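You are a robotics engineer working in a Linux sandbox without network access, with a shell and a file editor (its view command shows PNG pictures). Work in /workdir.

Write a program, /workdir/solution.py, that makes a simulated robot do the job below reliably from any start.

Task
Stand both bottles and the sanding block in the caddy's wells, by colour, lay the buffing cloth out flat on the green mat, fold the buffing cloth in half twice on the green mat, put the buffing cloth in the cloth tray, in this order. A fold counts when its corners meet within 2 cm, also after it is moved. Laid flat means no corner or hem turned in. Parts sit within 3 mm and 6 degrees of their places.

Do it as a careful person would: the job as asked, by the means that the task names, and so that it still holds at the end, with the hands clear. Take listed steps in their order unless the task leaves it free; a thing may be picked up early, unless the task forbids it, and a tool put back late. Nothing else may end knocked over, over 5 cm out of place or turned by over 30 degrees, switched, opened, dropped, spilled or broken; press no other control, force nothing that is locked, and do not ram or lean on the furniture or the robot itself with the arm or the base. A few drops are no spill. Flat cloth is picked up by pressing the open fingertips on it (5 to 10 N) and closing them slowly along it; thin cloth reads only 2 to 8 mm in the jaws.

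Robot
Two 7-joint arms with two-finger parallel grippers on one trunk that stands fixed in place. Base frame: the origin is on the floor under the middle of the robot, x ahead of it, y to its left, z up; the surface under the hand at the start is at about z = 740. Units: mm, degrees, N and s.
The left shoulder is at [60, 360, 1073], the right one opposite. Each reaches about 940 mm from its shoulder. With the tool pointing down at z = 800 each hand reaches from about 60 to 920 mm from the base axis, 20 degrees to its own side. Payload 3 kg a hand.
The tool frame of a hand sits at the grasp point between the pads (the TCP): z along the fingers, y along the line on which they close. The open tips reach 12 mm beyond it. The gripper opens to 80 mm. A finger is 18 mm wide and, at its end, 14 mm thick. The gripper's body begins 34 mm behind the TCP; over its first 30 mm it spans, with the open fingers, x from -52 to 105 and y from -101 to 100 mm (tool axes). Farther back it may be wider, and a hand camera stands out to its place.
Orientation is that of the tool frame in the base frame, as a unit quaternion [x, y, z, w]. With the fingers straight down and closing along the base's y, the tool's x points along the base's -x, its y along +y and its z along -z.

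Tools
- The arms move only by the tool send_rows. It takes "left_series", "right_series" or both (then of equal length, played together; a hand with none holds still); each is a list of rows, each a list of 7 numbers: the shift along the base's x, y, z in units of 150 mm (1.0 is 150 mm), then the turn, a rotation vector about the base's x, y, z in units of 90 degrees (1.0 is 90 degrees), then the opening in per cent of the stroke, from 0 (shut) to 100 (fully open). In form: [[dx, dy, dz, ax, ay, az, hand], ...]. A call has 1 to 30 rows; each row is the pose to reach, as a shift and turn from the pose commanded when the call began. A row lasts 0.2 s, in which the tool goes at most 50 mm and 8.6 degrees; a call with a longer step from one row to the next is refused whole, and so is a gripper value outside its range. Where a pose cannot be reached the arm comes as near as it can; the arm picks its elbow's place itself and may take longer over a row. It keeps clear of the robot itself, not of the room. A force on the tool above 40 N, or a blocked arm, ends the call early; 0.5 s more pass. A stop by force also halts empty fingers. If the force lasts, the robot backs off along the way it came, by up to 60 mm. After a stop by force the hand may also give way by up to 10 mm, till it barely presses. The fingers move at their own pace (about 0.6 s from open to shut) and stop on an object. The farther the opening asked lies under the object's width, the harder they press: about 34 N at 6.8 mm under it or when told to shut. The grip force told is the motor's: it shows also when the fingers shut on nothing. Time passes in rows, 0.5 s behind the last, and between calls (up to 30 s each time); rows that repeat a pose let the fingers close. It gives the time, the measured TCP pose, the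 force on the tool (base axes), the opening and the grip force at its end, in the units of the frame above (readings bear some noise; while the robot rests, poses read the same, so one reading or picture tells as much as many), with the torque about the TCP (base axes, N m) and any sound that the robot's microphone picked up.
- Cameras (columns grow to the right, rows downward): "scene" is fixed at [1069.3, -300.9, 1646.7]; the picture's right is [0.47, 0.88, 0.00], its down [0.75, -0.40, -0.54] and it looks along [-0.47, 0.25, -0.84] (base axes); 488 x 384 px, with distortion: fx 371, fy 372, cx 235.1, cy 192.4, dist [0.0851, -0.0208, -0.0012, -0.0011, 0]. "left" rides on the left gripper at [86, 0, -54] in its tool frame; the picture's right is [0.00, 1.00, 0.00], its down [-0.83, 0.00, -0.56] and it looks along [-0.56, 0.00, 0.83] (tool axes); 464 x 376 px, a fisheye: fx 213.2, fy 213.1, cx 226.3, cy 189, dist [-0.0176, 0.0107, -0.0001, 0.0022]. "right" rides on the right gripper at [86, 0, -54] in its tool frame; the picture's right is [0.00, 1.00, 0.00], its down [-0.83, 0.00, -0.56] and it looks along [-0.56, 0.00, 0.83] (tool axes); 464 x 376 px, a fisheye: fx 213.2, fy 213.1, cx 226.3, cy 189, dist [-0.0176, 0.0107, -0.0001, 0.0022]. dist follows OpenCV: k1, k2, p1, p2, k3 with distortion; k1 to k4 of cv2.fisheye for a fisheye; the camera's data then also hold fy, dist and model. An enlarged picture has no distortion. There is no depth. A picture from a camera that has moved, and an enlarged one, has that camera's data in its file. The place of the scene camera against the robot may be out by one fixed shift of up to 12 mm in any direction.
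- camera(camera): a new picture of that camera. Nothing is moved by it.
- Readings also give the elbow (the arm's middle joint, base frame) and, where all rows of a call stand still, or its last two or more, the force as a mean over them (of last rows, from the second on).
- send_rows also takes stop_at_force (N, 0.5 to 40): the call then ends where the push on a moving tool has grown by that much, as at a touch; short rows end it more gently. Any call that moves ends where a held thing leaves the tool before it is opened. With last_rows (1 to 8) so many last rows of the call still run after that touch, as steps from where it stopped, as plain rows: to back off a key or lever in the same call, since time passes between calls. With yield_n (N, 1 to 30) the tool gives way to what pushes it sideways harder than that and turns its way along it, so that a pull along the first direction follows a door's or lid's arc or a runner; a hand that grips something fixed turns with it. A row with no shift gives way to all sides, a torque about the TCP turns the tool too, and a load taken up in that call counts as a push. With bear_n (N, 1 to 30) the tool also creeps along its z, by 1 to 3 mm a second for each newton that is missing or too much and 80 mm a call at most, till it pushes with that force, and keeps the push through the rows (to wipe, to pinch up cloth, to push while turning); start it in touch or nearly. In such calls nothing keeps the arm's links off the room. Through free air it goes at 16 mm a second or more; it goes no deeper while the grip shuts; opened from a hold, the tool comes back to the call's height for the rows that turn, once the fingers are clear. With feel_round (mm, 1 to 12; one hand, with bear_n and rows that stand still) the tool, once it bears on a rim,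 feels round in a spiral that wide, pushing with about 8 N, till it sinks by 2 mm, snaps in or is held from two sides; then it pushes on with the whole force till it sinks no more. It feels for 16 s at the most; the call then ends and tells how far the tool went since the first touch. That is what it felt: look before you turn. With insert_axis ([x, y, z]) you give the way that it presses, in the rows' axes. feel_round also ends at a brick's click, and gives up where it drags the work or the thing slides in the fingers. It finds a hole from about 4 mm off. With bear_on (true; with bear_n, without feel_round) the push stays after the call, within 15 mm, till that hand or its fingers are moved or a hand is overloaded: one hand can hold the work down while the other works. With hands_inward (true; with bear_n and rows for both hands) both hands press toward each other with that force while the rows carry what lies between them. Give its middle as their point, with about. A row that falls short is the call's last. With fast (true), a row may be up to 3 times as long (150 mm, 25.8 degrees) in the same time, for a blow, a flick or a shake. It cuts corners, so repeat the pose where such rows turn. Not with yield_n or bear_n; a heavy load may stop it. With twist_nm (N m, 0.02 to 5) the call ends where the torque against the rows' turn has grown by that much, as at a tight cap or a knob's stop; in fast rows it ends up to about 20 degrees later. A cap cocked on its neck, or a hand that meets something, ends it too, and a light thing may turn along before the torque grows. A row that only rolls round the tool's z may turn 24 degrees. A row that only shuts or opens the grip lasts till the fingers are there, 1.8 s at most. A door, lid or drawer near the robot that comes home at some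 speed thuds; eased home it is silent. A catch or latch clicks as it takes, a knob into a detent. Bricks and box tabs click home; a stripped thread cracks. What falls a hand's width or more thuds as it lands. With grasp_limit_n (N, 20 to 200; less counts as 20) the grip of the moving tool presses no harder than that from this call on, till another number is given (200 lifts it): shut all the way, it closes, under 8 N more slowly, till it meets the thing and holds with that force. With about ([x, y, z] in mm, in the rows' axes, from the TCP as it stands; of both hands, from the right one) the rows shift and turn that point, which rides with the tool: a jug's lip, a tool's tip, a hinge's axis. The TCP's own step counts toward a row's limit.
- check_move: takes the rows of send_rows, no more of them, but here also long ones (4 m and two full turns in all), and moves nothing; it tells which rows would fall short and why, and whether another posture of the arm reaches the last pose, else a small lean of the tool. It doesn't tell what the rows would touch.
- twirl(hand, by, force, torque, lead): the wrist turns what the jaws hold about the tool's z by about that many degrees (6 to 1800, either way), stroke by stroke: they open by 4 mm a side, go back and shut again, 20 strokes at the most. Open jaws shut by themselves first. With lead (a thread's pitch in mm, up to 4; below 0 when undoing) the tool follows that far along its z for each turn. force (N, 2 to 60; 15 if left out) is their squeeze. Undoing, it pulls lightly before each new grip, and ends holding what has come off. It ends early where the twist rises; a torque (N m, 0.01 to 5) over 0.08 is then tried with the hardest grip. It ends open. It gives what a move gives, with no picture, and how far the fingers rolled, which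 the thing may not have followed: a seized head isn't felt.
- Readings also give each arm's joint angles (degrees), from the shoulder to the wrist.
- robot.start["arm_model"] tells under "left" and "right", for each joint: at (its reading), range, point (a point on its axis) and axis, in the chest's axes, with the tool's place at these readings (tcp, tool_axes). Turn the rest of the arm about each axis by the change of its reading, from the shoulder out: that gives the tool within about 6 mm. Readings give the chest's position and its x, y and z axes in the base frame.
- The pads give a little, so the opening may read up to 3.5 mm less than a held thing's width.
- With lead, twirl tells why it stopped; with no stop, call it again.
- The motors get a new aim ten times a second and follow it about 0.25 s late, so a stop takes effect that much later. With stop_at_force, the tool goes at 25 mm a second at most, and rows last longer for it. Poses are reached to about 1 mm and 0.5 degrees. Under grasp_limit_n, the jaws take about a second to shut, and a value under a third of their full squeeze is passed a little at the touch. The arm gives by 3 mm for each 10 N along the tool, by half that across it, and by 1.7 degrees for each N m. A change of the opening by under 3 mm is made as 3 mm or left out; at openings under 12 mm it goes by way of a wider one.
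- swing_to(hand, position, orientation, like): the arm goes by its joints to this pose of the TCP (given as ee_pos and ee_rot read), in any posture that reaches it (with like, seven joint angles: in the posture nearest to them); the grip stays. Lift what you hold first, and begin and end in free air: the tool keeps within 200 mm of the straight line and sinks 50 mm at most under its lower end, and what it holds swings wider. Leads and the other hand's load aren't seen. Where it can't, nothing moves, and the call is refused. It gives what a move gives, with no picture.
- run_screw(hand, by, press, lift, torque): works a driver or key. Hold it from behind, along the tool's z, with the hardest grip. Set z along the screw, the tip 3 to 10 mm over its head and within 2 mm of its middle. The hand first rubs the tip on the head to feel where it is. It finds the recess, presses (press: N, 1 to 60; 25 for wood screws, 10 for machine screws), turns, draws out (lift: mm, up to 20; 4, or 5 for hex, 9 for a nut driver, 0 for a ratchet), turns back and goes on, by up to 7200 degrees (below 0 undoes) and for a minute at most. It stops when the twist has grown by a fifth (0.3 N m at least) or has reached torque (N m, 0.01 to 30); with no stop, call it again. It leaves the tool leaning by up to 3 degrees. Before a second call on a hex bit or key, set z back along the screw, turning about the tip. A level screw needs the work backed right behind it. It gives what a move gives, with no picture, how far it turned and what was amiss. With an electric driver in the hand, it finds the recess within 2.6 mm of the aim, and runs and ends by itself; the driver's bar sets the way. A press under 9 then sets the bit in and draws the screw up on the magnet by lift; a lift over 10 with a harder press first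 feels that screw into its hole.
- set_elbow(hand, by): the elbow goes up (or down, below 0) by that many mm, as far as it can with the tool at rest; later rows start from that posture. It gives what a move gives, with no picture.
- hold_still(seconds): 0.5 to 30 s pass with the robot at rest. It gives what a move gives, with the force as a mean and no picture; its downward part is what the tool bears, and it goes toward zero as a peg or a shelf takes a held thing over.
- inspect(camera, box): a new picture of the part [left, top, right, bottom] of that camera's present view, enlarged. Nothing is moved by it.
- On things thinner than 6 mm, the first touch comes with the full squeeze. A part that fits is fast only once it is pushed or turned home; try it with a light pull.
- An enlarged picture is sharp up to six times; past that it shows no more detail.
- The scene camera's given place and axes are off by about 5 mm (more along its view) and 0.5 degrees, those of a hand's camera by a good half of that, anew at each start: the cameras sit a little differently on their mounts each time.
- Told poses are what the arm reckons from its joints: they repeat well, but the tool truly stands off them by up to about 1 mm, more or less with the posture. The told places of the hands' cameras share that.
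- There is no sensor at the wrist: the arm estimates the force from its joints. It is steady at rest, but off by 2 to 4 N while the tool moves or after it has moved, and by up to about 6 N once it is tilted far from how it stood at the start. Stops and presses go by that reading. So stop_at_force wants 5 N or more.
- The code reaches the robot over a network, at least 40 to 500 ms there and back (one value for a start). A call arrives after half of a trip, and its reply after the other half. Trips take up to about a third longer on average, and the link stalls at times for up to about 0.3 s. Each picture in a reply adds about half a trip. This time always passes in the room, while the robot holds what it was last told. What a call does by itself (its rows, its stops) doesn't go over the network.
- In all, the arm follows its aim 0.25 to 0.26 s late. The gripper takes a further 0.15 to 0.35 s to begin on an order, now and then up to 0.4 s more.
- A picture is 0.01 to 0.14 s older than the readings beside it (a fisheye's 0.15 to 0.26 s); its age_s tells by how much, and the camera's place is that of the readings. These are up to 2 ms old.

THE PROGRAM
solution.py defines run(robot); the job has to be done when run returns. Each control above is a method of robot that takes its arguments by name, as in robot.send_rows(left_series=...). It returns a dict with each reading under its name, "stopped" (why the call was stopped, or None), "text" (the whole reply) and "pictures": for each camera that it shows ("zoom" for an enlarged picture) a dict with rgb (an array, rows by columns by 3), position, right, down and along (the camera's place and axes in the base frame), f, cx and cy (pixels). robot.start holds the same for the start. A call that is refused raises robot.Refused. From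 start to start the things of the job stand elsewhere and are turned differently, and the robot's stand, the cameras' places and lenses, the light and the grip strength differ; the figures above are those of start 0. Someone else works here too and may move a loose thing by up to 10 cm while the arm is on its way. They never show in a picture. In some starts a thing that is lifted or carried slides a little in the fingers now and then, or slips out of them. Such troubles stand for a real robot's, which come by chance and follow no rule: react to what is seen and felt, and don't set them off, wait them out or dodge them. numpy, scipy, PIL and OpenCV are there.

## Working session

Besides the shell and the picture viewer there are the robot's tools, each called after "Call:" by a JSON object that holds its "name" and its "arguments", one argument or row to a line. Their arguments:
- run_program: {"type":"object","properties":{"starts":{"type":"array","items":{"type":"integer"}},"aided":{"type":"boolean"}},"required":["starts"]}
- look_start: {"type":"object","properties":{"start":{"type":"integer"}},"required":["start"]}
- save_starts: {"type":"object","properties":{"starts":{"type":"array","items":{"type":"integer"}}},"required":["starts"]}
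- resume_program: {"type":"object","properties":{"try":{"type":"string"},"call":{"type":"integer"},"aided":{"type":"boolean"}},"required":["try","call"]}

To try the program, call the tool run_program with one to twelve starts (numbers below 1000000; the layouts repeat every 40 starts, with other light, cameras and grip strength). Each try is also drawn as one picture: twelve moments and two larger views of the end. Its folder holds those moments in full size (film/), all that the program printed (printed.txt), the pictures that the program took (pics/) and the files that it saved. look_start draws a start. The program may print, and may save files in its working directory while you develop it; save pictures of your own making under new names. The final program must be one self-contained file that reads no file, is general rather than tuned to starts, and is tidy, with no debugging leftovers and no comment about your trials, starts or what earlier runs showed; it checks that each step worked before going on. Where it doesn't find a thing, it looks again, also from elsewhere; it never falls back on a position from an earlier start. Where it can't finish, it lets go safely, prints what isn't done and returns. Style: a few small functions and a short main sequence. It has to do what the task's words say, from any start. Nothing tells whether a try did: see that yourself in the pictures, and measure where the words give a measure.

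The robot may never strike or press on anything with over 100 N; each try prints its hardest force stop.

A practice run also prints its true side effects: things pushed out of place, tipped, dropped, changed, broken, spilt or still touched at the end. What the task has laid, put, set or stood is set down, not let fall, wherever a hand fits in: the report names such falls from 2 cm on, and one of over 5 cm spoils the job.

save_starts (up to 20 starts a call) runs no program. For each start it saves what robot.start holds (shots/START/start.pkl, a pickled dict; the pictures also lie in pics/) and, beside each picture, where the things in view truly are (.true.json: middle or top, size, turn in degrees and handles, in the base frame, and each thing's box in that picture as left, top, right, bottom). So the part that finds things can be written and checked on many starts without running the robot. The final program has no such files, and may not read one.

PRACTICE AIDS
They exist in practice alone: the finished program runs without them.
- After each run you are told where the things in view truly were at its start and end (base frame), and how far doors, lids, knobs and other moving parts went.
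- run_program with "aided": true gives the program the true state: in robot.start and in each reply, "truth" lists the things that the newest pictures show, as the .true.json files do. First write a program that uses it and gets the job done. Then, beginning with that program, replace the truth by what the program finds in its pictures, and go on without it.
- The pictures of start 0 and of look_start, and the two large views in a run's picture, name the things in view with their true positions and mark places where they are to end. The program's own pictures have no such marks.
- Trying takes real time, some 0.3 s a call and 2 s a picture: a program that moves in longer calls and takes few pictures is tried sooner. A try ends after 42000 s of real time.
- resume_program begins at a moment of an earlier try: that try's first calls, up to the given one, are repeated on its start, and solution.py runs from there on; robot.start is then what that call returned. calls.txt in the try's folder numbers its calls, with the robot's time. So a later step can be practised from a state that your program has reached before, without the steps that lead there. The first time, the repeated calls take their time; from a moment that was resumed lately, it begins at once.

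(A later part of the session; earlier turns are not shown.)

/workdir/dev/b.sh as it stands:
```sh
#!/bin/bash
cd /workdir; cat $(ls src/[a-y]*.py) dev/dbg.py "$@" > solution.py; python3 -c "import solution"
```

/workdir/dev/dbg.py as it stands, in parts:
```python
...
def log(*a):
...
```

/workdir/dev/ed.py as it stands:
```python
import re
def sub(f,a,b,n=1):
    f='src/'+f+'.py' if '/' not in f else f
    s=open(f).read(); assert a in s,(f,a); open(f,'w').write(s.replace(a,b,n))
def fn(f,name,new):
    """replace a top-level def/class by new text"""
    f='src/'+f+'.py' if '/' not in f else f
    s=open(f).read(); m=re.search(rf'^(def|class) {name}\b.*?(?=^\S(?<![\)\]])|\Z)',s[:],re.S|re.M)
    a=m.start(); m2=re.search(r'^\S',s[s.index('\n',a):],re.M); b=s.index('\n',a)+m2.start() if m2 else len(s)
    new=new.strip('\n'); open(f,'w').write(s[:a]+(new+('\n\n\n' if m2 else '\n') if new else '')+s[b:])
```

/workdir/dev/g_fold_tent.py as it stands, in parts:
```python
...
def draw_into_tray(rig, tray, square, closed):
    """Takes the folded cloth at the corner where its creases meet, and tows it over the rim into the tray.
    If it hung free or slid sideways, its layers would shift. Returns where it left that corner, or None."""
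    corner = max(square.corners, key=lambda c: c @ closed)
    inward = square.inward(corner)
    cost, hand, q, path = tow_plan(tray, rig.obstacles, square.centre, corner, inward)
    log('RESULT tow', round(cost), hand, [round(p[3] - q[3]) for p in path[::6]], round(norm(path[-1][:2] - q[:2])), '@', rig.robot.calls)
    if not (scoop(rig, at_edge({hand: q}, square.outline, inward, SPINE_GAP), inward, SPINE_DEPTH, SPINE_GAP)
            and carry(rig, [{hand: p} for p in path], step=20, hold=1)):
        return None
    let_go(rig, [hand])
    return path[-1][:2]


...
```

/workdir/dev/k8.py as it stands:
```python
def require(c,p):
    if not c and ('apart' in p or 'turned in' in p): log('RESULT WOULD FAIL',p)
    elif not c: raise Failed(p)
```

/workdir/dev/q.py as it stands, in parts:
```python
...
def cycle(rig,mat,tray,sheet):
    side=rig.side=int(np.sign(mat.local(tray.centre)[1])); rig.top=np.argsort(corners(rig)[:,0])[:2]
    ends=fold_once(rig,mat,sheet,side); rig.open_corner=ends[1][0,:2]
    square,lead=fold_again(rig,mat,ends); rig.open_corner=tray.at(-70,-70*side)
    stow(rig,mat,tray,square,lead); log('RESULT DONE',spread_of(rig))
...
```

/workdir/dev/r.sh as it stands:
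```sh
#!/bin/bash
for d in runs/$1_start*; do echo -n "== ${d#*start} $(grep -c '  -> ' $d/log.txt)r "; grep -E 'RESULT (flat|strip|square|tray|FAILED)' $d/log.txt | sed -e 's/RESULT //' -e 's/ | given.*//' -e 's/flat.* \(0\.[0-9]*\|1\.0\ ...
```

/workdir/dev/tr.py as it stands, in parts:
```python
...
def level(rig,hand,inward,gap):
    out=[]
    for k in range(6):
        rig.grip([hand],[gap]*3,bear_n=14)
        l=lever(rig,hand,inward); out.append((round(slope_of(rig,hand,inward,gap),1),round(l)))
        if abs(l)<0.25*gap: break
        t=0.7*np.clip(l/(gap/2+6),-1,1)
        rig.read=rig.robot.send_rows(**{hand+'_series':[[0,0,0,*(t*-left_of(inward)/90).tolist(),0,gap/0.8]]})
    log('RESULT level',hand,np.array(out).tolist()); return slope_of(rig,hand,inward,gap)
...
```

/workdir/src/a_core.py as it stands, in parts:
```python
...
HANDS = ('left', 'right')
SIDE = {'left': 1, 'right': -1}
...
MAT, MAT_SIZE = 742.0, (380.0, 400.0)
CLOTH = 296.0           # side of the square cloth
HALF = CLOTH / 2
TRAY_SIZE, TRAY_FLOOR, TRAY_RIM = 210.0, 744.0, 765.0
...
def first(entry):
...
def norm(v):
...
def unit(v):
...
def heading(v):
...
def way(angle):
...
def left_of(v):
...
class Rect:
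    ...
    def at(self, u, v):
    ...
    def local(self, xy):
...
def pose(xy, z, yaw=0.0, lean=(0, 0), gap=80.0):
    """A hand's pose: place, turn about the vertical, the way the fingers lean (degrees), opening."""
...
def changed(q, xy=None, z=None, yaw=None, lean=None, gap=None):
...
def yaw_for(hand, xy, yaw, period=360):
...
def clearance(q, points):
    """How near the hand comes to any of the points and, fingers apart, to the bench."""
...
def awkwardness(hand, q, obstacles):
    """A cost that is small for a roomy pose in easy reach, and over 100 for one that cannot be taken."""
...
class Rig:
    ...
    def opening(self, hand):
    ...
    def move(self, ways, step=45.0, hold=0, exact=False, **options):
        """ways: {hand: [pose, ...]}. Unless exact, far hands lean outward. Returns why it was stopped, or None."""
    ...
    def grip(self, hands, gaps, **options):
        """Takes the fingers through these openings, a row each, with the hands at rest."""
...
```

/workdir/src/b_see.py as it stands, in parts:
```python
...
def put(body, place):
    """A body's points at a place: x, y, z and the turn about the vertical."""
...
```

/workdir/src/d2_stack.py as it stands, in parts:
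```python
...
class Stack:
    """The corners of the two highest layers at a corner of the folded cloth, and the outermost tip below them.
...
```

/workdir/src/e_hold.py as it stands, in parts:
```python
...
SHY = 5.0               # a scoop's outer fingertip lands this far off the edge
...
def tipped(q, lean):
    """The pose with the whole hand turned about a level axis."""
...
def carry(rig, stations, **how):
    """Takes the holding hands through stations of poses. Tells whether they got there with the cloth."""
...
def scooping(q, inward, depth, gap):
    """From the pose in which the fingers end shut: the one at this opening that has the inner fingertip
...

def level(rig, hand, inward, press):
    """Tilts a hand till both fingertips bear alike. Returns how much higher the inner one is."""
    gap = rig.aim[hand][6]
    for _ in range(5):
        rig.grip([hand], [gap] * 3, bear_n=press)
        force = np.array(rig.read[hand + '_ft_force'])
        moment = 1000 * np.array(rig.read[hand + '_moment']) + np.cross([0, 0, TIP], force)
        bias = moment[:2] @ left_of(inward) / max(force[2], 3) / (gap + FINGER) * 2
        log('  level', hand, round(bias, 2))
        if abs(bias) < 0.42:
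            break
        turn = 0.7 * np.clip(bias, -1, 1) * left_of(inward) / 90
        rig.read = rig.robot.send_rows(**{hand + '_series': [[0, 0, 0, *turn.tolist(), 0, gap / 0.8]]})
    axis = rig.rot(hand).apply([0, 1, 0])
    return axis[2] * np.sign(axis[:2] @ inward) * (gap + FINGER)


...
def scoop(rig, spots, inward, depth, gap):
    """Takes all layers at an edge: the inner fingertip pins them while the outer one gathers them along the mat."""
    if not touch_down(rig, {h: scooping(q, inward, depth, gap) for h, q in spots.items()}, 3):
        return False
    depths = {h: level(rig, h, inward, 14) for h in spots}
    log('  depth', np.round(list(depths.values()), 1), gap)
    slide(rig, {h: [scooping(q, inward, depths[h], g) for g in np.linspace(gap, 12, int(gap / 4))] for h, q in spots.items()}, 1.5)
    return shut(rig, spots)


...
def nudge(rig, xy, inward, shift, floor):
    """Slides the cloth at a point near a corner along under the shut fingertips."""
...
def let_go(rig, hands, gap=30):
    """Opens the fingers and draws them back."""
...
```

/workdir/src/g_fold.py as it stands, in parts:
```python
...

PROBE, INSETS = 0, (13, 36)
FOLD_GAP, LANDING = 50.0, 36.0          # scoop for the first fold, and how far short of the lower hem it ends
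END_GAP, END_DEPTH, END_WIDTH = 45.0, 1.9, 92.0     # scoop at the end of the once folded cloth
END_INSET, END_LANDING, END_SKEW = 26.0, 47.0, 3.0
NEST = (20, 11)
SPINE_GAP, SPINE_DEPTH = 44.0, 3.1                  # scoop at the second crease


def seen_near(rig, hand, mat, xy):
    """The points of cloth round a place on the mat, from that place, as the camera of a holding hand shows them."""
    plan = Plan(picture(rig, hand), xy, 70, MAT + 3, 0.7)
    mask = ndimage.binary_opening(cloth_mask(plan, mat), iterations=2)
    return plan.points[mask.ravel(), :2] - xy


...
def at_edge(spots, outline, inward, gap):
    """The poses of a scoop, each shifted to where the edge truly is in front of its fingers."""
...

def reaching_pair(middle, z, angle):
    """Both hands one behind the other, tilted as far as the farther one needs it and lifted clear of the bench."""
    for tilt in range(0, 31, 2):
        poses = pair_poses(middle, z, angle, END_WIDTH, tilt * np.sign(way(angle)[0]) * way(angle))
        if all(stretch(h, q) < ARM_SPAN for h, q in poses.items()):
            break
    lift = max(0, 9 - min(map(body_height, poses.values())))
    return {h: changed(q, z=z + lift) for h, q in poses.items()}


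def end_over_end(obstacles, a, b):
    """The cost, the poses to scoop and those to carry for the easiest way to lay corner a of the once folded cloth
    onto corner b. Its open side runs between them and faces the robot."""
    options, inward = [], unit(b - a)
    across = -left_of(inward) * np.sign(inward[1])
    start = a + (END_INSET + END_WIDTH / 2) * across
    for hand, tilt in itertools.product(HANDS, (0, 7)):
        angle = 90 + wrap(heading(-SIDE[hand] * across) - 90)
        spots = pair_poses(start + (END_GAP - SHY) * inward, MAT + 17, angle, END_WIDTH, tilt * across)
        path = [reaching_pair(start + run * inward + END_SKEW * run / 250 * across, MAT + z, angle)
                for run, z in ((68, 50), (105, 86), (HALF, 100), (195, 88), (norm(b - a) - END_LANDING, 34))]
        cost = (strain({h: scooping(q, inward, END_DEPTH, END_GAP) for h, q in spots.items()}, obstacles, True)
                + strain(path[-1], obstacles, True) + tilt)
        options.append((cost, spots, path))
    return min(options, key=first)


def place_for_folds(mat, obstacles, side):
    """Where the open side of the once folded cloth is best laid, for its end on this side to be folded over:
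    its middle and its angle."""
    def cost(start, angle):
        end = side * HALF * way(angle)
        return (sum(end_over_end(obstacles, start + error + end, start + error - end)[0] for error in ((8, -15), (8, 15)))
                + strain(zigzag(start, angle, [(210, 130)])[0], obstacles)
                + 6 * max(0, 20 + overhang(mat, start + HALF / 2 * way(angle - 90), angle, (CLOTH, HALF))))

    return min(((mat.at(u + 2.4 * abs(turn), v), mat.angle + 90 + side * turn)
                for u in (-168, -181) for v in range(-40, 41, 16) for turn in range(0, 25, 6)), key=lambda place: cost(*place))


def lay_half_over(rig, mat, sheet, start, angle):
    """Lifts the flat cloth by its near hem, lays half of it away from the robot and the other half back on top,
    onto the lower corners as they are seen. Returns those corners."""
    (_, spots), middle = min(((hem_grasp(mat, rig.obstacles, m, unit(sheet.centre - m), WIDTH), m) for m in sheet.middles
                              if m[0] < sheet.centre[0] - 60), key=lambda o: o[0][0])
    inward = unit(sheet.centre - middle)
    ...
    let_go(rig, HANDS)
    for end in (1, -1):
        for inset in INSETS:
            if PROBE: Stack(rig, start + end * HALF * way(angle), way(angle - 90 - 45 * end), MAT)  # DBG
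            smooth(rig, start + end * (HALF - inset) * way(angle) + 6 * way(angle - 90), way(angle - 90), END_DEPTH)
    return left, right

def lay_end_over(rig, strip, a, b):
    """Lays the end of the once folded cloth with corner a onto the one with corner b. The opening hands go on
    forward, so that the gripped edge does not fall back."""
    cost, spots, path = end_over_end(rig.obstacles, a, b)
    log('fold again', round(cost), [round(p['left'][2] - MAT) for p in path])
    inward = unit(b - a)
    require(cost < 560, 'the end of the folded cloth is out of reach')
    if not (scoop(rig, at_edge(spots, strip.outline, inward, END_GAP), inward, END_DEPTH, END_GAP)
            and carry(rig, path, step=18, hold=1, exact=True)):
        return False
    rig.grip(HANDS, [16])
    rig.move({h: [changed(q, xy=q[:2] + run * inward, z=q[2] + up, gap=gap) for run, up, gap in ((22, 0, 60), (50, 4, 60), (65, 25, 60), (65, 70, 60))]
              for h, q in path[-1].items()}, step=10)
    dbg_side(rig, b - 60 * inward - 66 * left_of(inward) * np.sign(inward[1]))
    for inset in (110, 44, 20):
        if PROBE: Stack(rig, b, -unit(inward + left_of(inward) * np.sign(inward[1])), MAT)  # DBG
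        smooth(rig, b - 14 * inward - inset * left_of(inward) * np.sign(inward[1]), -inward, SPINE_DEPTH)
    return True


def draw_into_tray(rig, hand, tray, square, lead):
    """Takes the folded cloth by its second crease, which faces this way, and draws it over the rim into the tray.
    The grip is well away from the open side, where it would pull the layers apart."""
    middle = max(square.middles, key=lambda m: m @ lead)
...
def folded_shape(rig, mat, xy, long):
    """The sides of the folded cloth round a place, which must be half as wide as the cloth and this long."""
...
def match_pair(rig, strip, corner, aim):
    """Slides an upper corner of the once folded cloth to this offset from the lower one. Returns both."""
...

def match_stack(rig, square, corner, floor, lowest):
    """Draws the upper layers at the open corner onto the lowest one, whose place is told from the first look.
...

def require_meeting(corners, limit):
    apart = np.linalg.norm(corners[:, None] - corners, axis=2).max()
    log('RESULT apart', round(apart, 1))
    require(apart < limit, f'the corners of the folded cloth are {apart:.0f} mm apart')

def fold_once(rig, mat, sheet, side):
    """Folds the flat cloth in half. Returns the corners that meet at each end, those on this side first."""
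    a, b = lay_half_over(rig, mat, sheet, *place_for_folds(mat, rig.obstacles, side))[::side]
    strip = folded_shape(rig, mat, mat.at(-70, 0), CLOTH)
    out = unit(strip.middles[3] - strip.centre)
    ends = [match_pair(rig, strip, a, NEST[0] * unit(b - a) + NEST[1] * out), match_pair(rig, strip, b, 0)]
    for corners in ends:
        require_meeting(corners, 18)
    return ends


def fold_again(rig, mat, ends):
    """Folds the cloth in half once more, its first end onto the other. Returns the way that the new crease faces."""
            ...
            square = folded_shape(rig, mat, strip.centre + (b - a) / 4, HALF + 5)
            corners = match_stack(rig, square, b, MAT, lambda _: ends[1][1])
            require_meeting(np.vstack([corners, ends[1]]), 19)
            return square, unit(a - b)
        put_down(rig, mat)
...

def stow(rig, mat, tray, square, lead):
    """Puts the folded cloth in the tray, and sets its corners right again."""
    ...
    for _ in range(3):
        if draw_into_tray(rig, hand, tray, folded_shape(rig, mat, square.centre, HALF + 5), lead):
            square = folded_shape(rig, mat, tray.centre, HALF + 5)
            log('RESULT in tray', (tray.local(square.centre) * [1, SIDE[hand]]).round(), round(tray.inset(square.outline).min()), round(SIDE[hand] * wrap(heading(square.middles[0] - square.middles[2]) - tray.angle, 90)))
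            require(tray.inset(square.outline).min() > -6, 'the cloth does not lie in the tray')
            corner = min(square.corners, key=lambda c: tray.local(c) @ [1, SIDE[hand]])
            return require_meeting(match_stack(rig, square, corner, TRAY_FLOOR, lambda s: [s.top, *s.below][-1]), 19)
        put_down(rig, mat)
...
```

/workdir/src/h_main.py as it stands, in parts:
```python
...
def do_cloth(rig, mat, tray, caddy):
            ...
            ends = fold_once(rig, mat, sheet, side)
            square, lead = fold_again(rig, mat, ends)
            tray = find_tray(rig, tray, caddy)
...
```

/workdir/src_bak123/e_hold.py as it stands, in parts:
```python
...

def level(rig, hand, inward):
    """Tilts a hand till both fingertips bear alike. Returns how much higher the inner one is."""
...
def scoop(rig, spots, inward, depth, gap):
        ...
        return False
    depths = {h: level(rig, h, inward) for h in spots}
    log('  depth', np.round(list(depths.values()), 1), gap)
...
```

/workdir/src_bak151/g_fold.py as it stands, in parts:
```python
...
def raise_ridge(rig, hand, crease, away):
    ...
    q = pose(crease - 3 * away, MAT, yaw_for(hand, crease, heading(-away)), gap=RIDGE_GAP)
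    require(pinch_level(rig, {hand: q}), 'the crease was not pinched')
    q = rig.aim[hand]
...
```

View /workdir/dev/m1.png

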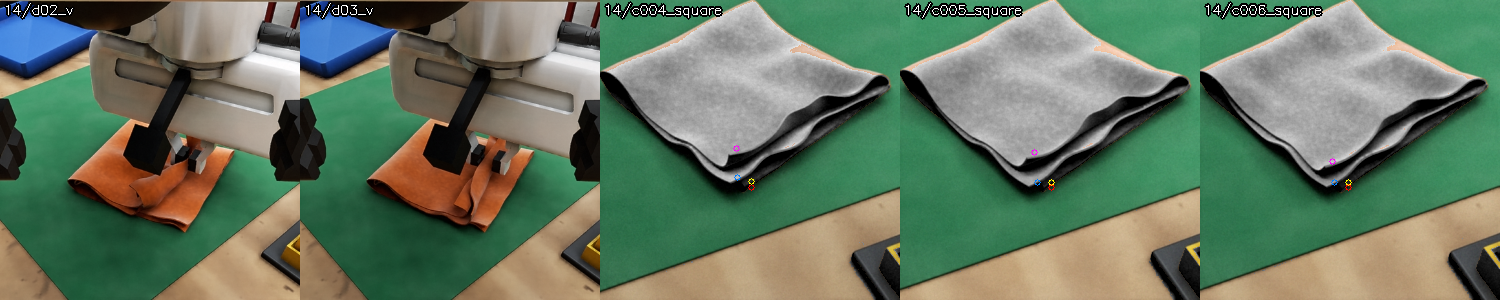

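```bash
cd /workdir; python3 - <<'EOF'
import sys;sys.path.insert(0,'dev')
from ed import *
for n in ('reaching_pair','end_over_end','place_for_folds'): fn('g_fold',n,'')
fn('e_hold','pinch_level','')
sub('e_hold','def level(rig, hand, inward, press):','def level(rig, hand, inward):'); sub('e_hold','bear_n=press','bear_n=14'); sub('e_hold','level(rig, h, inward, 14)','level(rig, h, inward)')
s=open('src/g_fold.py').read(); a=s.index('PROBE, INSETS'); b=s.index('def seen_near')
s=s[:a]+'''FOLD_GAP, LANDING = 50.0, 36.0      # scoop for the first fold, and how far short of the lower hem it ends
END_GAP, END_DEPTH, END_LANDING = 45.0, 1.9, 28.0       # the same at the end of the once folded cloth
SPINE_GAP, SPINE_DEPTH = 44.0, 3.1                      # scoop at the second crease
NEST = np.array([23.0, 5.0])        # the inner layer gains this much in the second fold, along the first crease and across
SHEAR = np.array([[1], [0.7], [0.25], [0]])             # how far the four layers follow a sliding finger


'''+s[b:]
open('src/g_fold.py','w').write(s)
sub('g_fold','''        for inset in INSETS:
            if PROBE: Stack(rig, start + end * HALF * way(angle), way(angle - 90 - 45 * end), MAT)  # DBG
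''','''        for inset in (13, 36):
''')
fn('g_fold','lay_end_over','''def lay_end_over(rig, strip, a, b):
    """Takes the end of the once folded cloth that has corner a by its middle, and lays it onto the one with corner b.
    The opening hand goes on forward as far as there is room, so that the gripped edge does not fall back."""
    def option(hand, flip, tilt):
        q = tipped(pose(start + (END_GAP - SHY) * inward, MAT + 17, yaw_for(hand, strip.centre, heading(inward) + flip), gap=0), tilt * across)
        path = [changed(q, xy=start + run * inward, z=MAT + z)
                for run, z in ((68, 50), (105, 86), (HALF, 100), (195, 88), (norm(b - a) - END_LANDING, 34))]
        return sum(awkwardness(hand, p, rig.obstacles) for p in (scooping(q, inward, END_DEPTH, END_GAP), path[-1])) + tilt, hand, q, path

    inward = unit(b - a)
    across = -left_of(inward) * np.sign(inward[1])
    start = a + 70 * across
    cost, hand, q, path = min(itertools.starmap(option, itertools.product(HANDS, (90, -90), (0, 10, 20))), key=first)
    if not (scoop(rig, at_edge({hand: q}, strip.outline, inward, END_GAP), inward, END_DEPTH, END_GAP)
            and carry(rig, [{hand: p} for p in path], step=18, hold=1, exact=True)):
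        return False
    q = path[-1]
    room = next((run for run in range(45, 0, -5) if clearance(changed(q, xy=q[:2] + run * inward), rig.obstacles) > 6), 0)
    log('RESULT fold2', hand, round(cost), round(norm(q[4:6])), rig.opening(hand), room, '@', rig.robot.calls)
    rig.grip([hand], [16])
    rig.move({hand: [changed(q, xy=q[:2] + t * room * inward, z=q[2] + up, gap=36) for t, up in ((0.6, 2), (1, 22), (1, 70))]}, step=10)
    return True
''')
sub('g_fold','def draw_into_tray(rig, hand, tray, square, lead):','def draw_into_tray(rig, hand, tray, square, lead, corners):')
sub('g_fold','where it would pull the layers apart."""','where it would pull the layers apart. Returns where that takes some corners."""')
sub('g_fold','''        return False
    let_go(rig, [hand])
    return True
''','''        return None
    let_go(rig, [hand])
    return put(corners - [*q[:2], MAT], [*path[-1][:2], TRAY_FLOOR, path[-1][3] - q[3]])
''')
fn('g_fold','match_stack','''def apart(corners):
    return np.linalg.norm(corners[:, None] - corners, axis=2).max()


def match_stack(rig, square, lower, floor):
    """Slides the upper layers at the open corner onto the two lower ones, whose corners are given.
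    Returns all four corners, the top one first."""
    inward = square.inward(lower[1, :2])
    for attempt in range(4):
        stack = Stack(rig, lower[1, :2], inward, floor)
        corners = np.array([stack.top, [*stack.below, stack.top][0], *lower])
        shift = min(np.mgrid[-30:31:3, -30:31:3, :1].reshape(3, -1).T, key=lambda s: apart((corners + SHEAR * s)[:, :2]) + 0.25 * norm(s))
        log('RESULT think', round(apart(corners[:, :2])), round(apart(corners)), shift[:2])
        if attempt == 3 or apart(corners[:, :2]) < 11 or norm(shift) < 5:
            require(stack.sure > 0.7, 'a corner of the cloth is turned in')
            return corners
        nudge(rig, stack.top[:2] + 30 * inward, inward, 1.15 * shift[:2], floor)
        lower = lower + SHEAR[2:] * shift
''')
fn('g_fold','require_meeting','''def require_meeting(corners, limit):
    require(apart(corners) < limit, f'the corners of the folded cloth are {apart(corners):.0f} mm apart')
''')
fn('g_fold','fold_once','''def fold_once(rig, mat, sheet, side):
    """Folds the flat cloth in half. Returns the corners that meet at each end, those on this side first."""
    a, b = lay_half_over(rig, mat, sheet, mat.at(-166, 20 * side), mat.angle + 90)[::side]
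    strip = folded_shape(rig, mat, mat.at(-70, 0), CLOTH)
    nest = NEST @ [unit(b - a), unit(strip.middles[3] - strip.centre)]
    ends = [match_pair(rig, strip, a, nest), match_pair(rig, strip, b, 0)]
    for corners in ends:
        require_meeting(corners, 18)
    return ends
''')
sub('g_fold','''            corners = match_stack(rig, square, b, MAT, lambda _: ends[1][1])
            require_meeting(np.vstack([corners, ends[1]]), 19)
            return square, unit(a - b)''','''            corners = match_stack(rig, square, ends[1], MAT)
            require_meeting(corners, 19)
            return square, unit(a - b), corners[2:]''')
sub('g_fold','def stow(rig, mat, tray, square, lead):','def stow(rig, mat, tray, square, lead, lower):')
sub('g_fold','''        if draw_into_tray(rig, hand, tray, folded_shape(rig, mat, square.centre, HALF + 5), lead):
''','''        moved = draw_into_tray(rig, hand, tray, folded_shape(rig, mat, square.centre, HALF + 5), lead, lower)
        if moved is not None:
''')
sub('g_fold','''            corner = min(square.corners, key=lambda c: tray.local(c) @ [1, SIDE[hand]])
            return require_meeting(match_stack(rig, square, corner, TRAY_FLOOR, lambda s: [s.top, *s.below][-1]), 19)''','''            return require_meeting(match_stack(rig, square, moved, TRAY_FLOOR), 19)''')
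sub('h_main','square, lead = fold_again(rig, mat, ends)','folded = fold_again(rig, mat, ends)'); sub('h_main','stow(rig, mat, tray, square, lead)','stow(rig, mat, tray, *folded)')
EOF
sed -i 's/(flat|strip|square|tray|FAILED)/(flat|strip|fold2|square|tray|FAILED)/; s/ | given\.\*\/\//\\(=.*\\) | given \\([^ ]*\\).*\/\\1 g\\2\/; s\/ | given.*\/\//' dev/r.sh; dev/r.sh 153 | head -1 | cut -c1-200; dev/b.sh dev/q.py dev/k8.py
```

```text
== 0 4r F0.97@195;A -3,-16,3;A 30,3,4;A 2,13,-2;A -1,19,-2;B -21,16,0;B -4,1,4;SQ -12,16,6 -10,-0,9 -32,-12,11 =35/36 g-3,2;SQ -1,21,0 4,6,7 -13,-4,10 =28/30 g-3,2;T -3,17,4 -16,7,8 -31,-11,9 =40/41 g
```

```bash
cd /workdir && wc -l src/*.py && cat dev/b.sh && cat dev/q.py && cat dev/k8.py && cat dev/r.sh
```

```text
  293 src/a_core.py
  186 src/b_see.py
  212 src/c1_partsee.py
  204 src/c2_parts.py
  165 src/d1_clothsee.py
   80 src/d2_stack.py
  204 src/e_hold.py
  225 src/f_spread.py
  187 src/g_fold.py
   51 src/h_main.py
 1807 total
#!/bin/bash
cd /workdir; cat $(ls src/[a-y]*.py) dev/dbg.py "$@" > solution.py; python3 -c "import solution"

def begin(robot,m=None):
    robot=Spy(robot); rig=Rig(robot); robot.rig=rig
    t=truth(robot.start,'green mat'); mat=Rect(t['top'],wrap(t['yaw'],90),MAT_SIZE); rig.mat_dbg=(mat.centre,mat.angle,mat.size)
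    t=truth(robot.start,'cloth tray','top'); rig.tray=Rect(t['top'],t['yaw'],(210,210)); robot.keep(robot.start); rig.obstacles=fake_obstacles(rig,mat,rig.tray)
    return rig,mat
def fake_obstacles(rig,mat,tray):
    T=rig.robot.T; parts=make_parts(); sd=-np.sign(mat.local(tray.centre)[1]); caddy=np.array([*mat.at(-70*sd,270*sd),BENCH,mat.angle+90+90*sd])
    P=[put(p.shape.skin,p.seat(caddy)) for p in parts]+[put(p.shape.skin,[*T[p.name]['centre'][:2],BENCH,T[p.name]['yaw']]) for p in parts if p.name in T]
    P.append([[*tray.at(*p),TRAY_RIM] for t in np.linspace(-105,105,15) for e in (-105,105) for p in ((t,e),(e,t))])
    return np.vstack(P)
def state(rig,mat,name,xy=None,half=200):
    v=see_cloth(rig,mat,mat.at(-50,0) if xy is None else xy,half); dbg(rig,name,v); return Quad(v.outline)
def dbg_side(rig,xy,half=90):
    hand=nearer_hand(xy); _n[0]+=1; cv2.imwrite(f'd{_n[0]:02d}_s.png',picture(rig,hand,put(box_body(2*half,2*half,0,25),[*xy,MAT,0]))['rgb'][::-1,::-1,::-1])
def stack(rig,e,o):
    C=corners(rig)[rig.order]; return ' '.join(f'{(c-C[0])[:2]@e:.0f},{(c-C[0])[:2]@o:.0f},{c[2]-C[0][2]:.0f}' for c in C[1:])+f' => {spread_of(rig)}'
def dbg_stack(rig,cams,corner,inward,floor,found):
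    _n[0]+=1; C=corners(rig); side=rig.side; e,o=(way(heading(-inward)+s*side*45) for s in (1,-1))
    near=np.linalg.norm(C[:,:2]-corner,axis=1)<130; kind='tray' if floor>MAT else 'square' if near.sum()>2 else 'strip'
    if kind=='strip':
        e,o=(e,o) if o[0]<e[0] else (-o,e); top=list(rig.top); low=[i for i in range(4) if i not in top]; f=lambda i:C[i,:2]@e
        rig.order=[max(low,key=f),max(top,key=f),min(top,key=f),min(low,key=f)]
    O=rig.order; ids=O if kind!='strip' else O[:2] if near[O[0]] else O[:1:-1]; base=C[ids[0]]
    F=lambda c:f'{(c-base)[:2]@e:.0f},{(c-base)[:2]@o:.0f},{c[2]-base[2]:.0f}'
    pickle.dump(dict(cams=cams,cam=cams[1],c=corner,inward=inward,C=C,order=O,ids=ids,floor=floor,e=e,o=o),open(f'c{_n[0]:03d}_{kind}.pkl','wb'))
    log('RESULT',kind+('' if kind!='strip' else 'B' if ids[0]==O[0] else 'A'),' '.join(F(C[i]) for i in ids[1:]),'=%d/%d'%spread_of(rig) if kind!='strip' else '','| given',F(np.r_[corner,base[2]])[:-2],'seen',' '.join(f'{F(t)}({100*s:.0f})' for s,t in found[::-1]),'@',rig.robot.calls)
def cycle(rig,mat,tray,sheet):
    side=rig.side=int(np.sign(mat.local(tray.centre)[1])); rig.top=np.argsort(corners(rig)[:,0])[:2]
    ends=fold_once(rig,mat,sheet,side); rig.open_corner=ends[1][0,:2]
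    square,lead=fold_again(rig,mat,ends); rig.open_corner=tray.at(-70,-70*side)
    stow(rig,mat,tray,square,lead); log('RESULT DONE',spread_of(rig))
BUDGET=0
class TimeUp(Failed): pass
def dbg_flat(rig,mat,sheet,side):
    rig.side=side; rig.top=np.argsort(corners(rig)[:,:2]@(sheet.middles[1]-sheet.middles[3]))[:2]
    log('RESULT flat',np.round(sheet.spans),round(sheet.blunt),round(sheet.ragged),rig.truth_cloth['lies_open'],rig.truth_cloth['top_z'],'call',rig.robot.calls,'real',round(time.time()-_T0))
def dbg_done(rig):
    log('RESULT DONE',spread_of(rig),'real',round(time.time()-_T0))
    if time.time()-_T0<BUDGET: raise Failed('again')
def dbg_failed(rig,problem):
    log('RESULT FAILED',problem,'real',round(time.time()-_T0))
    if time.time()-_T0>BUDGET: raise Failed('time')
def dbg_ridge(rig,mat,strip,away): log('RESULT ridge @',rig.robot.calls)
def dbg_clamp(rig,away):
    snap(rig,min(HANDS,key=lambda h:rig.pos(h)[:2]@away),'clamp',45); log('RESULT clamp',[rig.opening(h) for h in HANDS],'@',rig.robot.calls)
def dbg_smooth(rig,view,quad):
    if time.time()-_T0>BUDGET+1300: raise Failed('time')
    if quad.matches(CLOTH - 6, CLOTH - 6, 32): log('RESULT smooth',len(flaws(view,quad)),f'curl {view.curls().max():.2f} area {view.area/CLOTH**2:.3f}',round(quad.blunt),round(quad.ragged),rig.truth_cloth['lies_open'],rig.truth_cloth['top_z'],f'd{_n[0]}','@',rig.robot.calls)
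def require(c,p):
    if not c and ('apart' in p or 'turned in' in p): log('RESULT WOULD FAIL',p)
    elif not c: raise Failed(p)
#!/bin/bash
for d in runs/$1_start*; do echo -n "== ${d#*start} $(grep -c '  -> ' $d/log.txt)r "; grep -E 'RESULT (flat|strip|fold2|square|tray|FAILED)' $d/log.txt | sed -e 's/RESULT //' -e 's/\(=.*\) | given \([^ ]*\).*/\1 g\2/; s/ | given.*//' -e 's/flat.* \(0\.[0-9]*\|1\.0\) .* call \([0-9]*\).*/F\1@\2/' -e 's/strip//' -e 's/square/SQ/' -e 's/^tray/T/' -e 's/ real.*//' | cut -c1-90 | tr '\n' ';' | sed -e 's/ ;/;/g'; echo; done
```

```bash
cd /workdir && cat src/g_fold.py src/h_main.py
```

```text
# ---------------------------------------------------------------- folding and stowing the cloth

FOLD_GAP, LANDING = 50.0, 36.0      # scoop for the first fold, and how far short of the lower hem it ends
END_GAP, END_DEPTH, END_LANDING = 45.0, 1.9, 28.0       # the same at the end of the once folded cloth
SPINE_GAP, SPINE_DEPTH = 44.0, 3.1                      # scoop at the second crease
NEST = np.array([23.0, 5.0])        # the inner layer gains this much in the second fold, along the first crease and across
SHEAR = np.array([[1], [0.7], [0.25], [0]])             # how far the four layers follow a sliding finger


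def seen_near(rig, hand, mat, xy):
    """The points of cloth round a place on the mat, from that place, as the camera of a holding hand shows them."""
    plan = Plan(picture(rig, hand), xy, 70, MAT + 3, 0.7)
    mask = ndimage.binary_opening(cloth_mask(plan, mat), iterations=2)
    return plan.points[mask.ravel(), :2] - xy


def corner_near(rig, hand, mat, xy, back, out):
    """The corner of the lying cloth near a place, whose two edges face these ways."""
    points = seen_near(rig, hand, mat, xy)
    if len(points) < 500:
        return xy
    points = points[np.linalg.norm(points - points[np.argmax(points @ (out + back))], axis=1) < 30]
    return xy + np.percentile(points @ back, 98) * back + np.percentile(points @ out, 99) * out


def at_edge(spots, outline, inward, gap):
    """The poses of a scoop, each shifted to where the edge truly is in front of its fingers."""
    def shift(xy):
        points = outline[np.abs((outline - xy) @ left_of(inward)) < 13] - xy
        return min(points @ inward, default=SHY - gap) + gap - SHY

    return {h: changed(q, xy=q[:2] + shift(q[:2] + TIP * finger_way(q)[:2]) * inward) for h, q in spots.items()}


def zigzag(start, angle, steps):
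    return [pair_poses(start + run * way(angle - 90), MAT + z, angle, WIDTH) for run, z in steps]


def lay_half_over(rig, mat, sheet, start, angle):
    """Lifts the flat cloth by its near hem, lays half of it away from the robot and the other half back on top,
    onto the lower corners as they are seen. Returns those corners."""
    (_, spots), middle = min(((hem_grasp(mat, rig.obstacles, m, unit(sheet.centre - m), WIDTH), m) for m in sheet.middles
                              if m[0] < sheet.centre[0] - 60), key=lambda o: o[0][0])
    inward = unit(sheet.centre - middle)
    facing = heading(inward) + 90
    lift = zigzag(middle, facing, [(60, 150)]) + swing(middle + 90 * inward, facing, start - 66 * way(angle - 90), angle, MAT + 315, WIDTH)
    require(spots and scoop(rig, at_edge(spots, sheet.outline, inward, FOLD_GAP), inward, HEM_DEPTH, FOLD_GAP) and carry(rig, lift, hold=5)
            and carry(rig, zigzag(start, angle, ((-66, 270), (210, 130), (170, 108), (120, 78))), step=22, hold=1), 'the first fold was not made')
    for steps in ([(LANDING + 30, 62)], [(LANDING + 12, 38), (LANDING, 22)]):
        left, right = (corner_near(rig, h, mat, start + SIDE[h] * HALF * way(angle), way(angle + 90), SIDE[h] * way(angle))
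                       for h in HANDS)
        log('  corners', left.round(), right.round(), ((left + right) / 2 - start).round())
        start, angle = (left + right) / 2, heading(left - right)
        require(carry(rig, zigzag(start, angle, steps), step=15, hold=1), 'the first fold was not made')
    let_go(rig, HANDS)
    for end in (1, -1):
        for inset in (13, 36):
            smooth(rig, start + end * (HALF - inset) * way(angle) + 6 * way(angle - 90), way(angle - 90), END_DEPTH)
    return left, right


def lay_end_over(rig, strip, a, b):
    """Takes the end of the once folded cloth that has corner a by its middle, and lays it onto the one with corner b.
    The opening hand goes on forward as far as there is room, so that the gripped edge does not fall back."""
    def option(hand, flip, tilt):
        q = tipped(pose(start + (END_GAP - SHY) * inward, MAT + 17, yaw_for(hand, strip.centre, heading(inward) + flip), gap=0), tilt * across)
        path = [changed(q, xy=start + run * inward, z=MAT + z)
                for run, z in ((68, 50), (105, 86), (HALF, 100), (195, 88), (norm(b - a) - END_LANDING, 34))]
        return sum(awkwardness(hand, p, rig.obstacles) for p in (scooping(q, inward, END_DEPTH, END_GAP), path[-1])) + tilt, hand, q, path

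    inward = unit(b - a)
    across = -left_of(inward) * np.sign(inward[1])
    start = a + 70 * across
    cost, hand, q, path = min(itertools.starmap(option, itertools.product(HANDS, (90, -90), (0, 10, 20))), key=first)
    if not (scoop(rig, at_edge({hand: q}, strip.outline, inward, END_GAP), inward, END_DEPTH, END_GAP)
            and carry(rig, [{hand: p} for p in path], step=18, hold=1, exact=True)):
        return False
    q = path[-1]
    room = next((run for run in range(45, 0, -5) if clearance(changed(q, xy=q[:2] + run * inward), rig.obstacles) > 6), 0)
    log('RESULT fold2', hand, round(cost), round(norm(q[4:6])), rig.opening(hand), room, '@', rig.robot.calls)
    rig.grip([hand], [16])
    rig.move({hand: [changed(q, xy=q[:2] + t * room * inward, z=q[2] + up, gap=36) for t, up in ((0.6, 2), (1, 22), (1, 70))]}, step=10)
    return True


def draw_into_tray(rig, hand, tray, square, lead, corners):
    """Takes the folded cloth by its second crease, which faces this way, and draws it over the rim into the tray.
    The grip is well away from the open side, where it would pull the layers apart. Returns where that takes some corners."""
    middle = max(square.middles, key=lambda m: m @ lead)
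    lead, into = unit(middle - square.centre), SIDE[hand] * tray.axes[1]
    middle = middle - SIDE[hand] * 28 * left_of(lead)
    spots = at_edge({hand: pose(middle, MAT + 17, yaw_for(hand, middle, heading(lead) + 90, 180), gap=0)}, square.outline, -lead, SPINE_GAP)
    q = spots[hand]
    path = [changed(q, z=830)] + [changed(q, xy=tray.at(u, SIDE[hand] * v), z=z, yaw=q[3] + wrap(heading(into) - heading(lead)))
                                  for u, v, z in ((-14, -110, 830), (16, 7, 830), (25, 40, 800), (30, 61, TRAY_FLOOR + 20))]
    if not (scoop(rig, spots, -lead, SPINE_DEPTH, SPINE_GAP) and carry(rig, [{hand: p} for p in path], step=15, hold=1)):
        return None
    let_go(rig, [hand])
    return put(corners - [*q[:2], MAT], [*path[-1][:2], TRAY_FLOOR, path[-1][3] - q[3]])


def folded_shape(rig, mat, xy, long):
    """The sides of the folded cloth round a place, which must be half as wide as the cloth and this long."""
    view = see_cloth(rig, mat, xy, long / 2 + 62)
    dbg(rig, 's', view)
    quad = Quad(view.outline)
    log('RESULT shape', np.round(quad.spans), round(quad.blunt), round(quad.ragged), 'call', rig.robot.calls)
    require(quad.matches(HALF + 5, long, 32), 'the cloth is not folded in half')
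    return quad


def match_pair(rig, strip, corner, aim):
    """Slides an upper corner of the once folded cloth to this offset from the lower one. Returns both."""
    inward, lower = strip.inward(corner), np.array([*corner, MAT + 2])
    for attempt in range(4):
        stack = Stack(rig, corner, inward, MAT)
        if stack.below and norm(stack.below[0] - lower) < 14:
            lower = stack.below[0]
        shift = (lower - stack.top)[:2] + aim
        if attempt == 3 or norm(shift) < 5 + attempt:
            return np.array([stack.top, lower])
        nudge(rig, stack.top[:2] + 22 * inward, inward, shift, MAT)


def apart(corners):
    return np.linalg.norm(corners[:, None] - corners, axis=2).max()


def match_stack(rig, square, lower, floor):
    """Slides the upper layers at the open corner onto the two lower ones, whose corners are given.
    Returns all four corners, the top one first."""
    inward = square.inward(lower[1, :2])
    for attempt in range(4):
        stack = Stack(rig, lower[1, :2], inward, floor)
        corners = np.array([stack.top, [*stack.below, stack.top][0], *lower])
        shift = min(np.mgrid[-30:31:3, -30:31:3, :1].reshape(3, -1).T, key=lambda s: apart((corners + SHEAR * s)[:, :2]) + 0.25 * norm(s))
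        log('RESULT think', round(apart(corners[:, :2])), round(apart(corners)), shift[:2])
        if attempt == 3 or apart(corners[:, :2]) < 11 or norm(shift) < 5:
            require(stack.sure > 0.7, 'a corner of the cloth is turned in')
            return corners
        nudge(rig, stack.top[:2] + 30 * inward, inward, 1.15 * shift[:2], floor)
        lower = lower + SHEAR[2:] * shift


def require_meeting(corners, limit):
    require(apart(corners) < limit, f'the corners of the folded cloth are {apart(corners):.0f} mm apart')


def fold_once(rig, mat, sheet, side):
    """Folds the flat cloth in half. Returns the corners that meet at each end, those on this side first."""
    a, b = lay_half_over(rig, mat, sheet, mat.at(-166, 20 * side), mat.angle + 90)[::side]
    strip = folded_shape(rig, mat, mat.at(-70, 0), CLOTH)
    nest = NEST @ [unit(b - a), unit(strip.middles[3] - strip.centre)]
    ends = [match_pair(rig, strip, a, nest), match_pair(rig, strip, b, 0)]
    for corners in ends:
        require_meeting(corners, 18)
    return ends


def fold_again(rig, mat, ends):
    """Folds the cloth in half once more, its first end onto the other. Returns the way that the new crease faces."""
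    a, b = (corners[1, :2] for corners in ends)
    for _ in range(3):
        strip = folded_shape(rig, mat, mat.at(-70, 0), CLOTH)
        if lay_end_over(rig, strip, a, b):
            square = folded_shape(rig, mat, strip.centre + (b - a) / 4, HALF + 5)
            corners = match_stack(rig, square, ends[1], MAT)
            require_meeting(corners, 19)
            return square, unit(a - b), corners[2:]
        put_down(rig, mat)
    raise Failed('the second fold was not made')


def stow(rig, mat, tray, square, lead, lower):
    """Puts the folded cloth in the tray, and sets its corners right again."""
    hand = 'left' if mat.local(tray.centre)[1] > 0 else 'right'
    for _ in range(3):
        moved = draw_into_tray(rig, hand, tray, folded_shape(rig, mat, square.centre, HALF + 5), lead, lower)
        if moved is not None:
            square = folded_shape(rig, mat, tray.centre, HALF + 5)
            log('RESULT in tray', (tray.local(square.centre) * [1, SIDE[hand]]).round(), round(tray.inset(square.outline).min()), round(SIDE[hand] * wrap(heading(square.middles[0] - square.middles[2]) - tray.angle, 90)))
            require(tray.inset(square.outline).min() > -6, 'the cloth does not lie in the tray')
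            return require_meeting(match_stack(rig, square, moved, TRAY_FLOOR), 19)
        put_down(rig, mat)
    raise Failed('the cloth was not put in the tray')


# ---------------------------------------------------------------- the job

def find_tray(rig, tray, caddy):
    """Looks where the tray stands now, and notes its rim and the caddy as the things to keep clear of."""
    cam = look_down(rig, nearer_hand(tray.centre), tray.centre, 230)
    tray = find_sheet([cam], 'blue', TRAY_SIZE, TRAY_RIM - 3) or survey(rig, tray)[1]
    rim = [[*tray.at(*p), TRAY_RIM] for t in np.linspace(-105, 105, 15) for edge in (-105, 105) for p in ((t, edge), (edge, t))]
    rig.obstacles = np.vstack([caddy, rim])
    log('tray', (tray.centre - rig.robot.T['cloth tray_top']['top'][:2]).round(), round(wrap(tray.angle - rig.robot.T['cloth tray_top']['yaw'], 90)))
    return tray


def do_cloth(rig, mat, tray, caddy):
    """Spreads the cloth, folds it twice and stows it. Where a step goes wrong, it is spread anew."""
    side, open_corner = int(np.sign(mat.local(tray.centre)[1])), None
    for attempts_left in range(11, -1, -1):
        try:
            tray = find_tray(rig, tray, caddy)
            sheet, open_corner = spread_cloth(rig, mat, tray, open_corner), None
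            dbg_flat(rig, mat, sheet, side)
            open_corner = mat.at(-190, -side * HALF)
            ends = fold_once(rig, mat, sheet, side)
            folded = fold_again(rig, mat, ends)
            tray = find_tray(rig, tray, caddy)
            open_corner = tray.at(-HALF / 2, -side * HALF / 2)
            stow(rig, mat, tray, *folded)
            dbg_done(rig)
            return
        except Failed as problem:
            dbg_failed(rig, problem)
            put_down(rig, mat)
            if not attempts_left:
                raise


def run(robot):
    robot = Spy(robot)  # DBG
    rig = Rig(robot)
    robot.rig = rig  # DBG
    try:
        mat, tray = survey(rig)
        rig.obstacles = caddy = fill_caddy(rig, mat, tray)
        for hand in HANDS:
            mat = measure_mat(rig, hand, mat)
        rig.mat_dbg = (mat.centre, mat.angle, mat.size)  # DBG
        do_cloth(rig, mat, tray, caddy)
    except (Failed, robot.Refused) as problem:
        print('The job is not done:', problem)
    park(rig)
```

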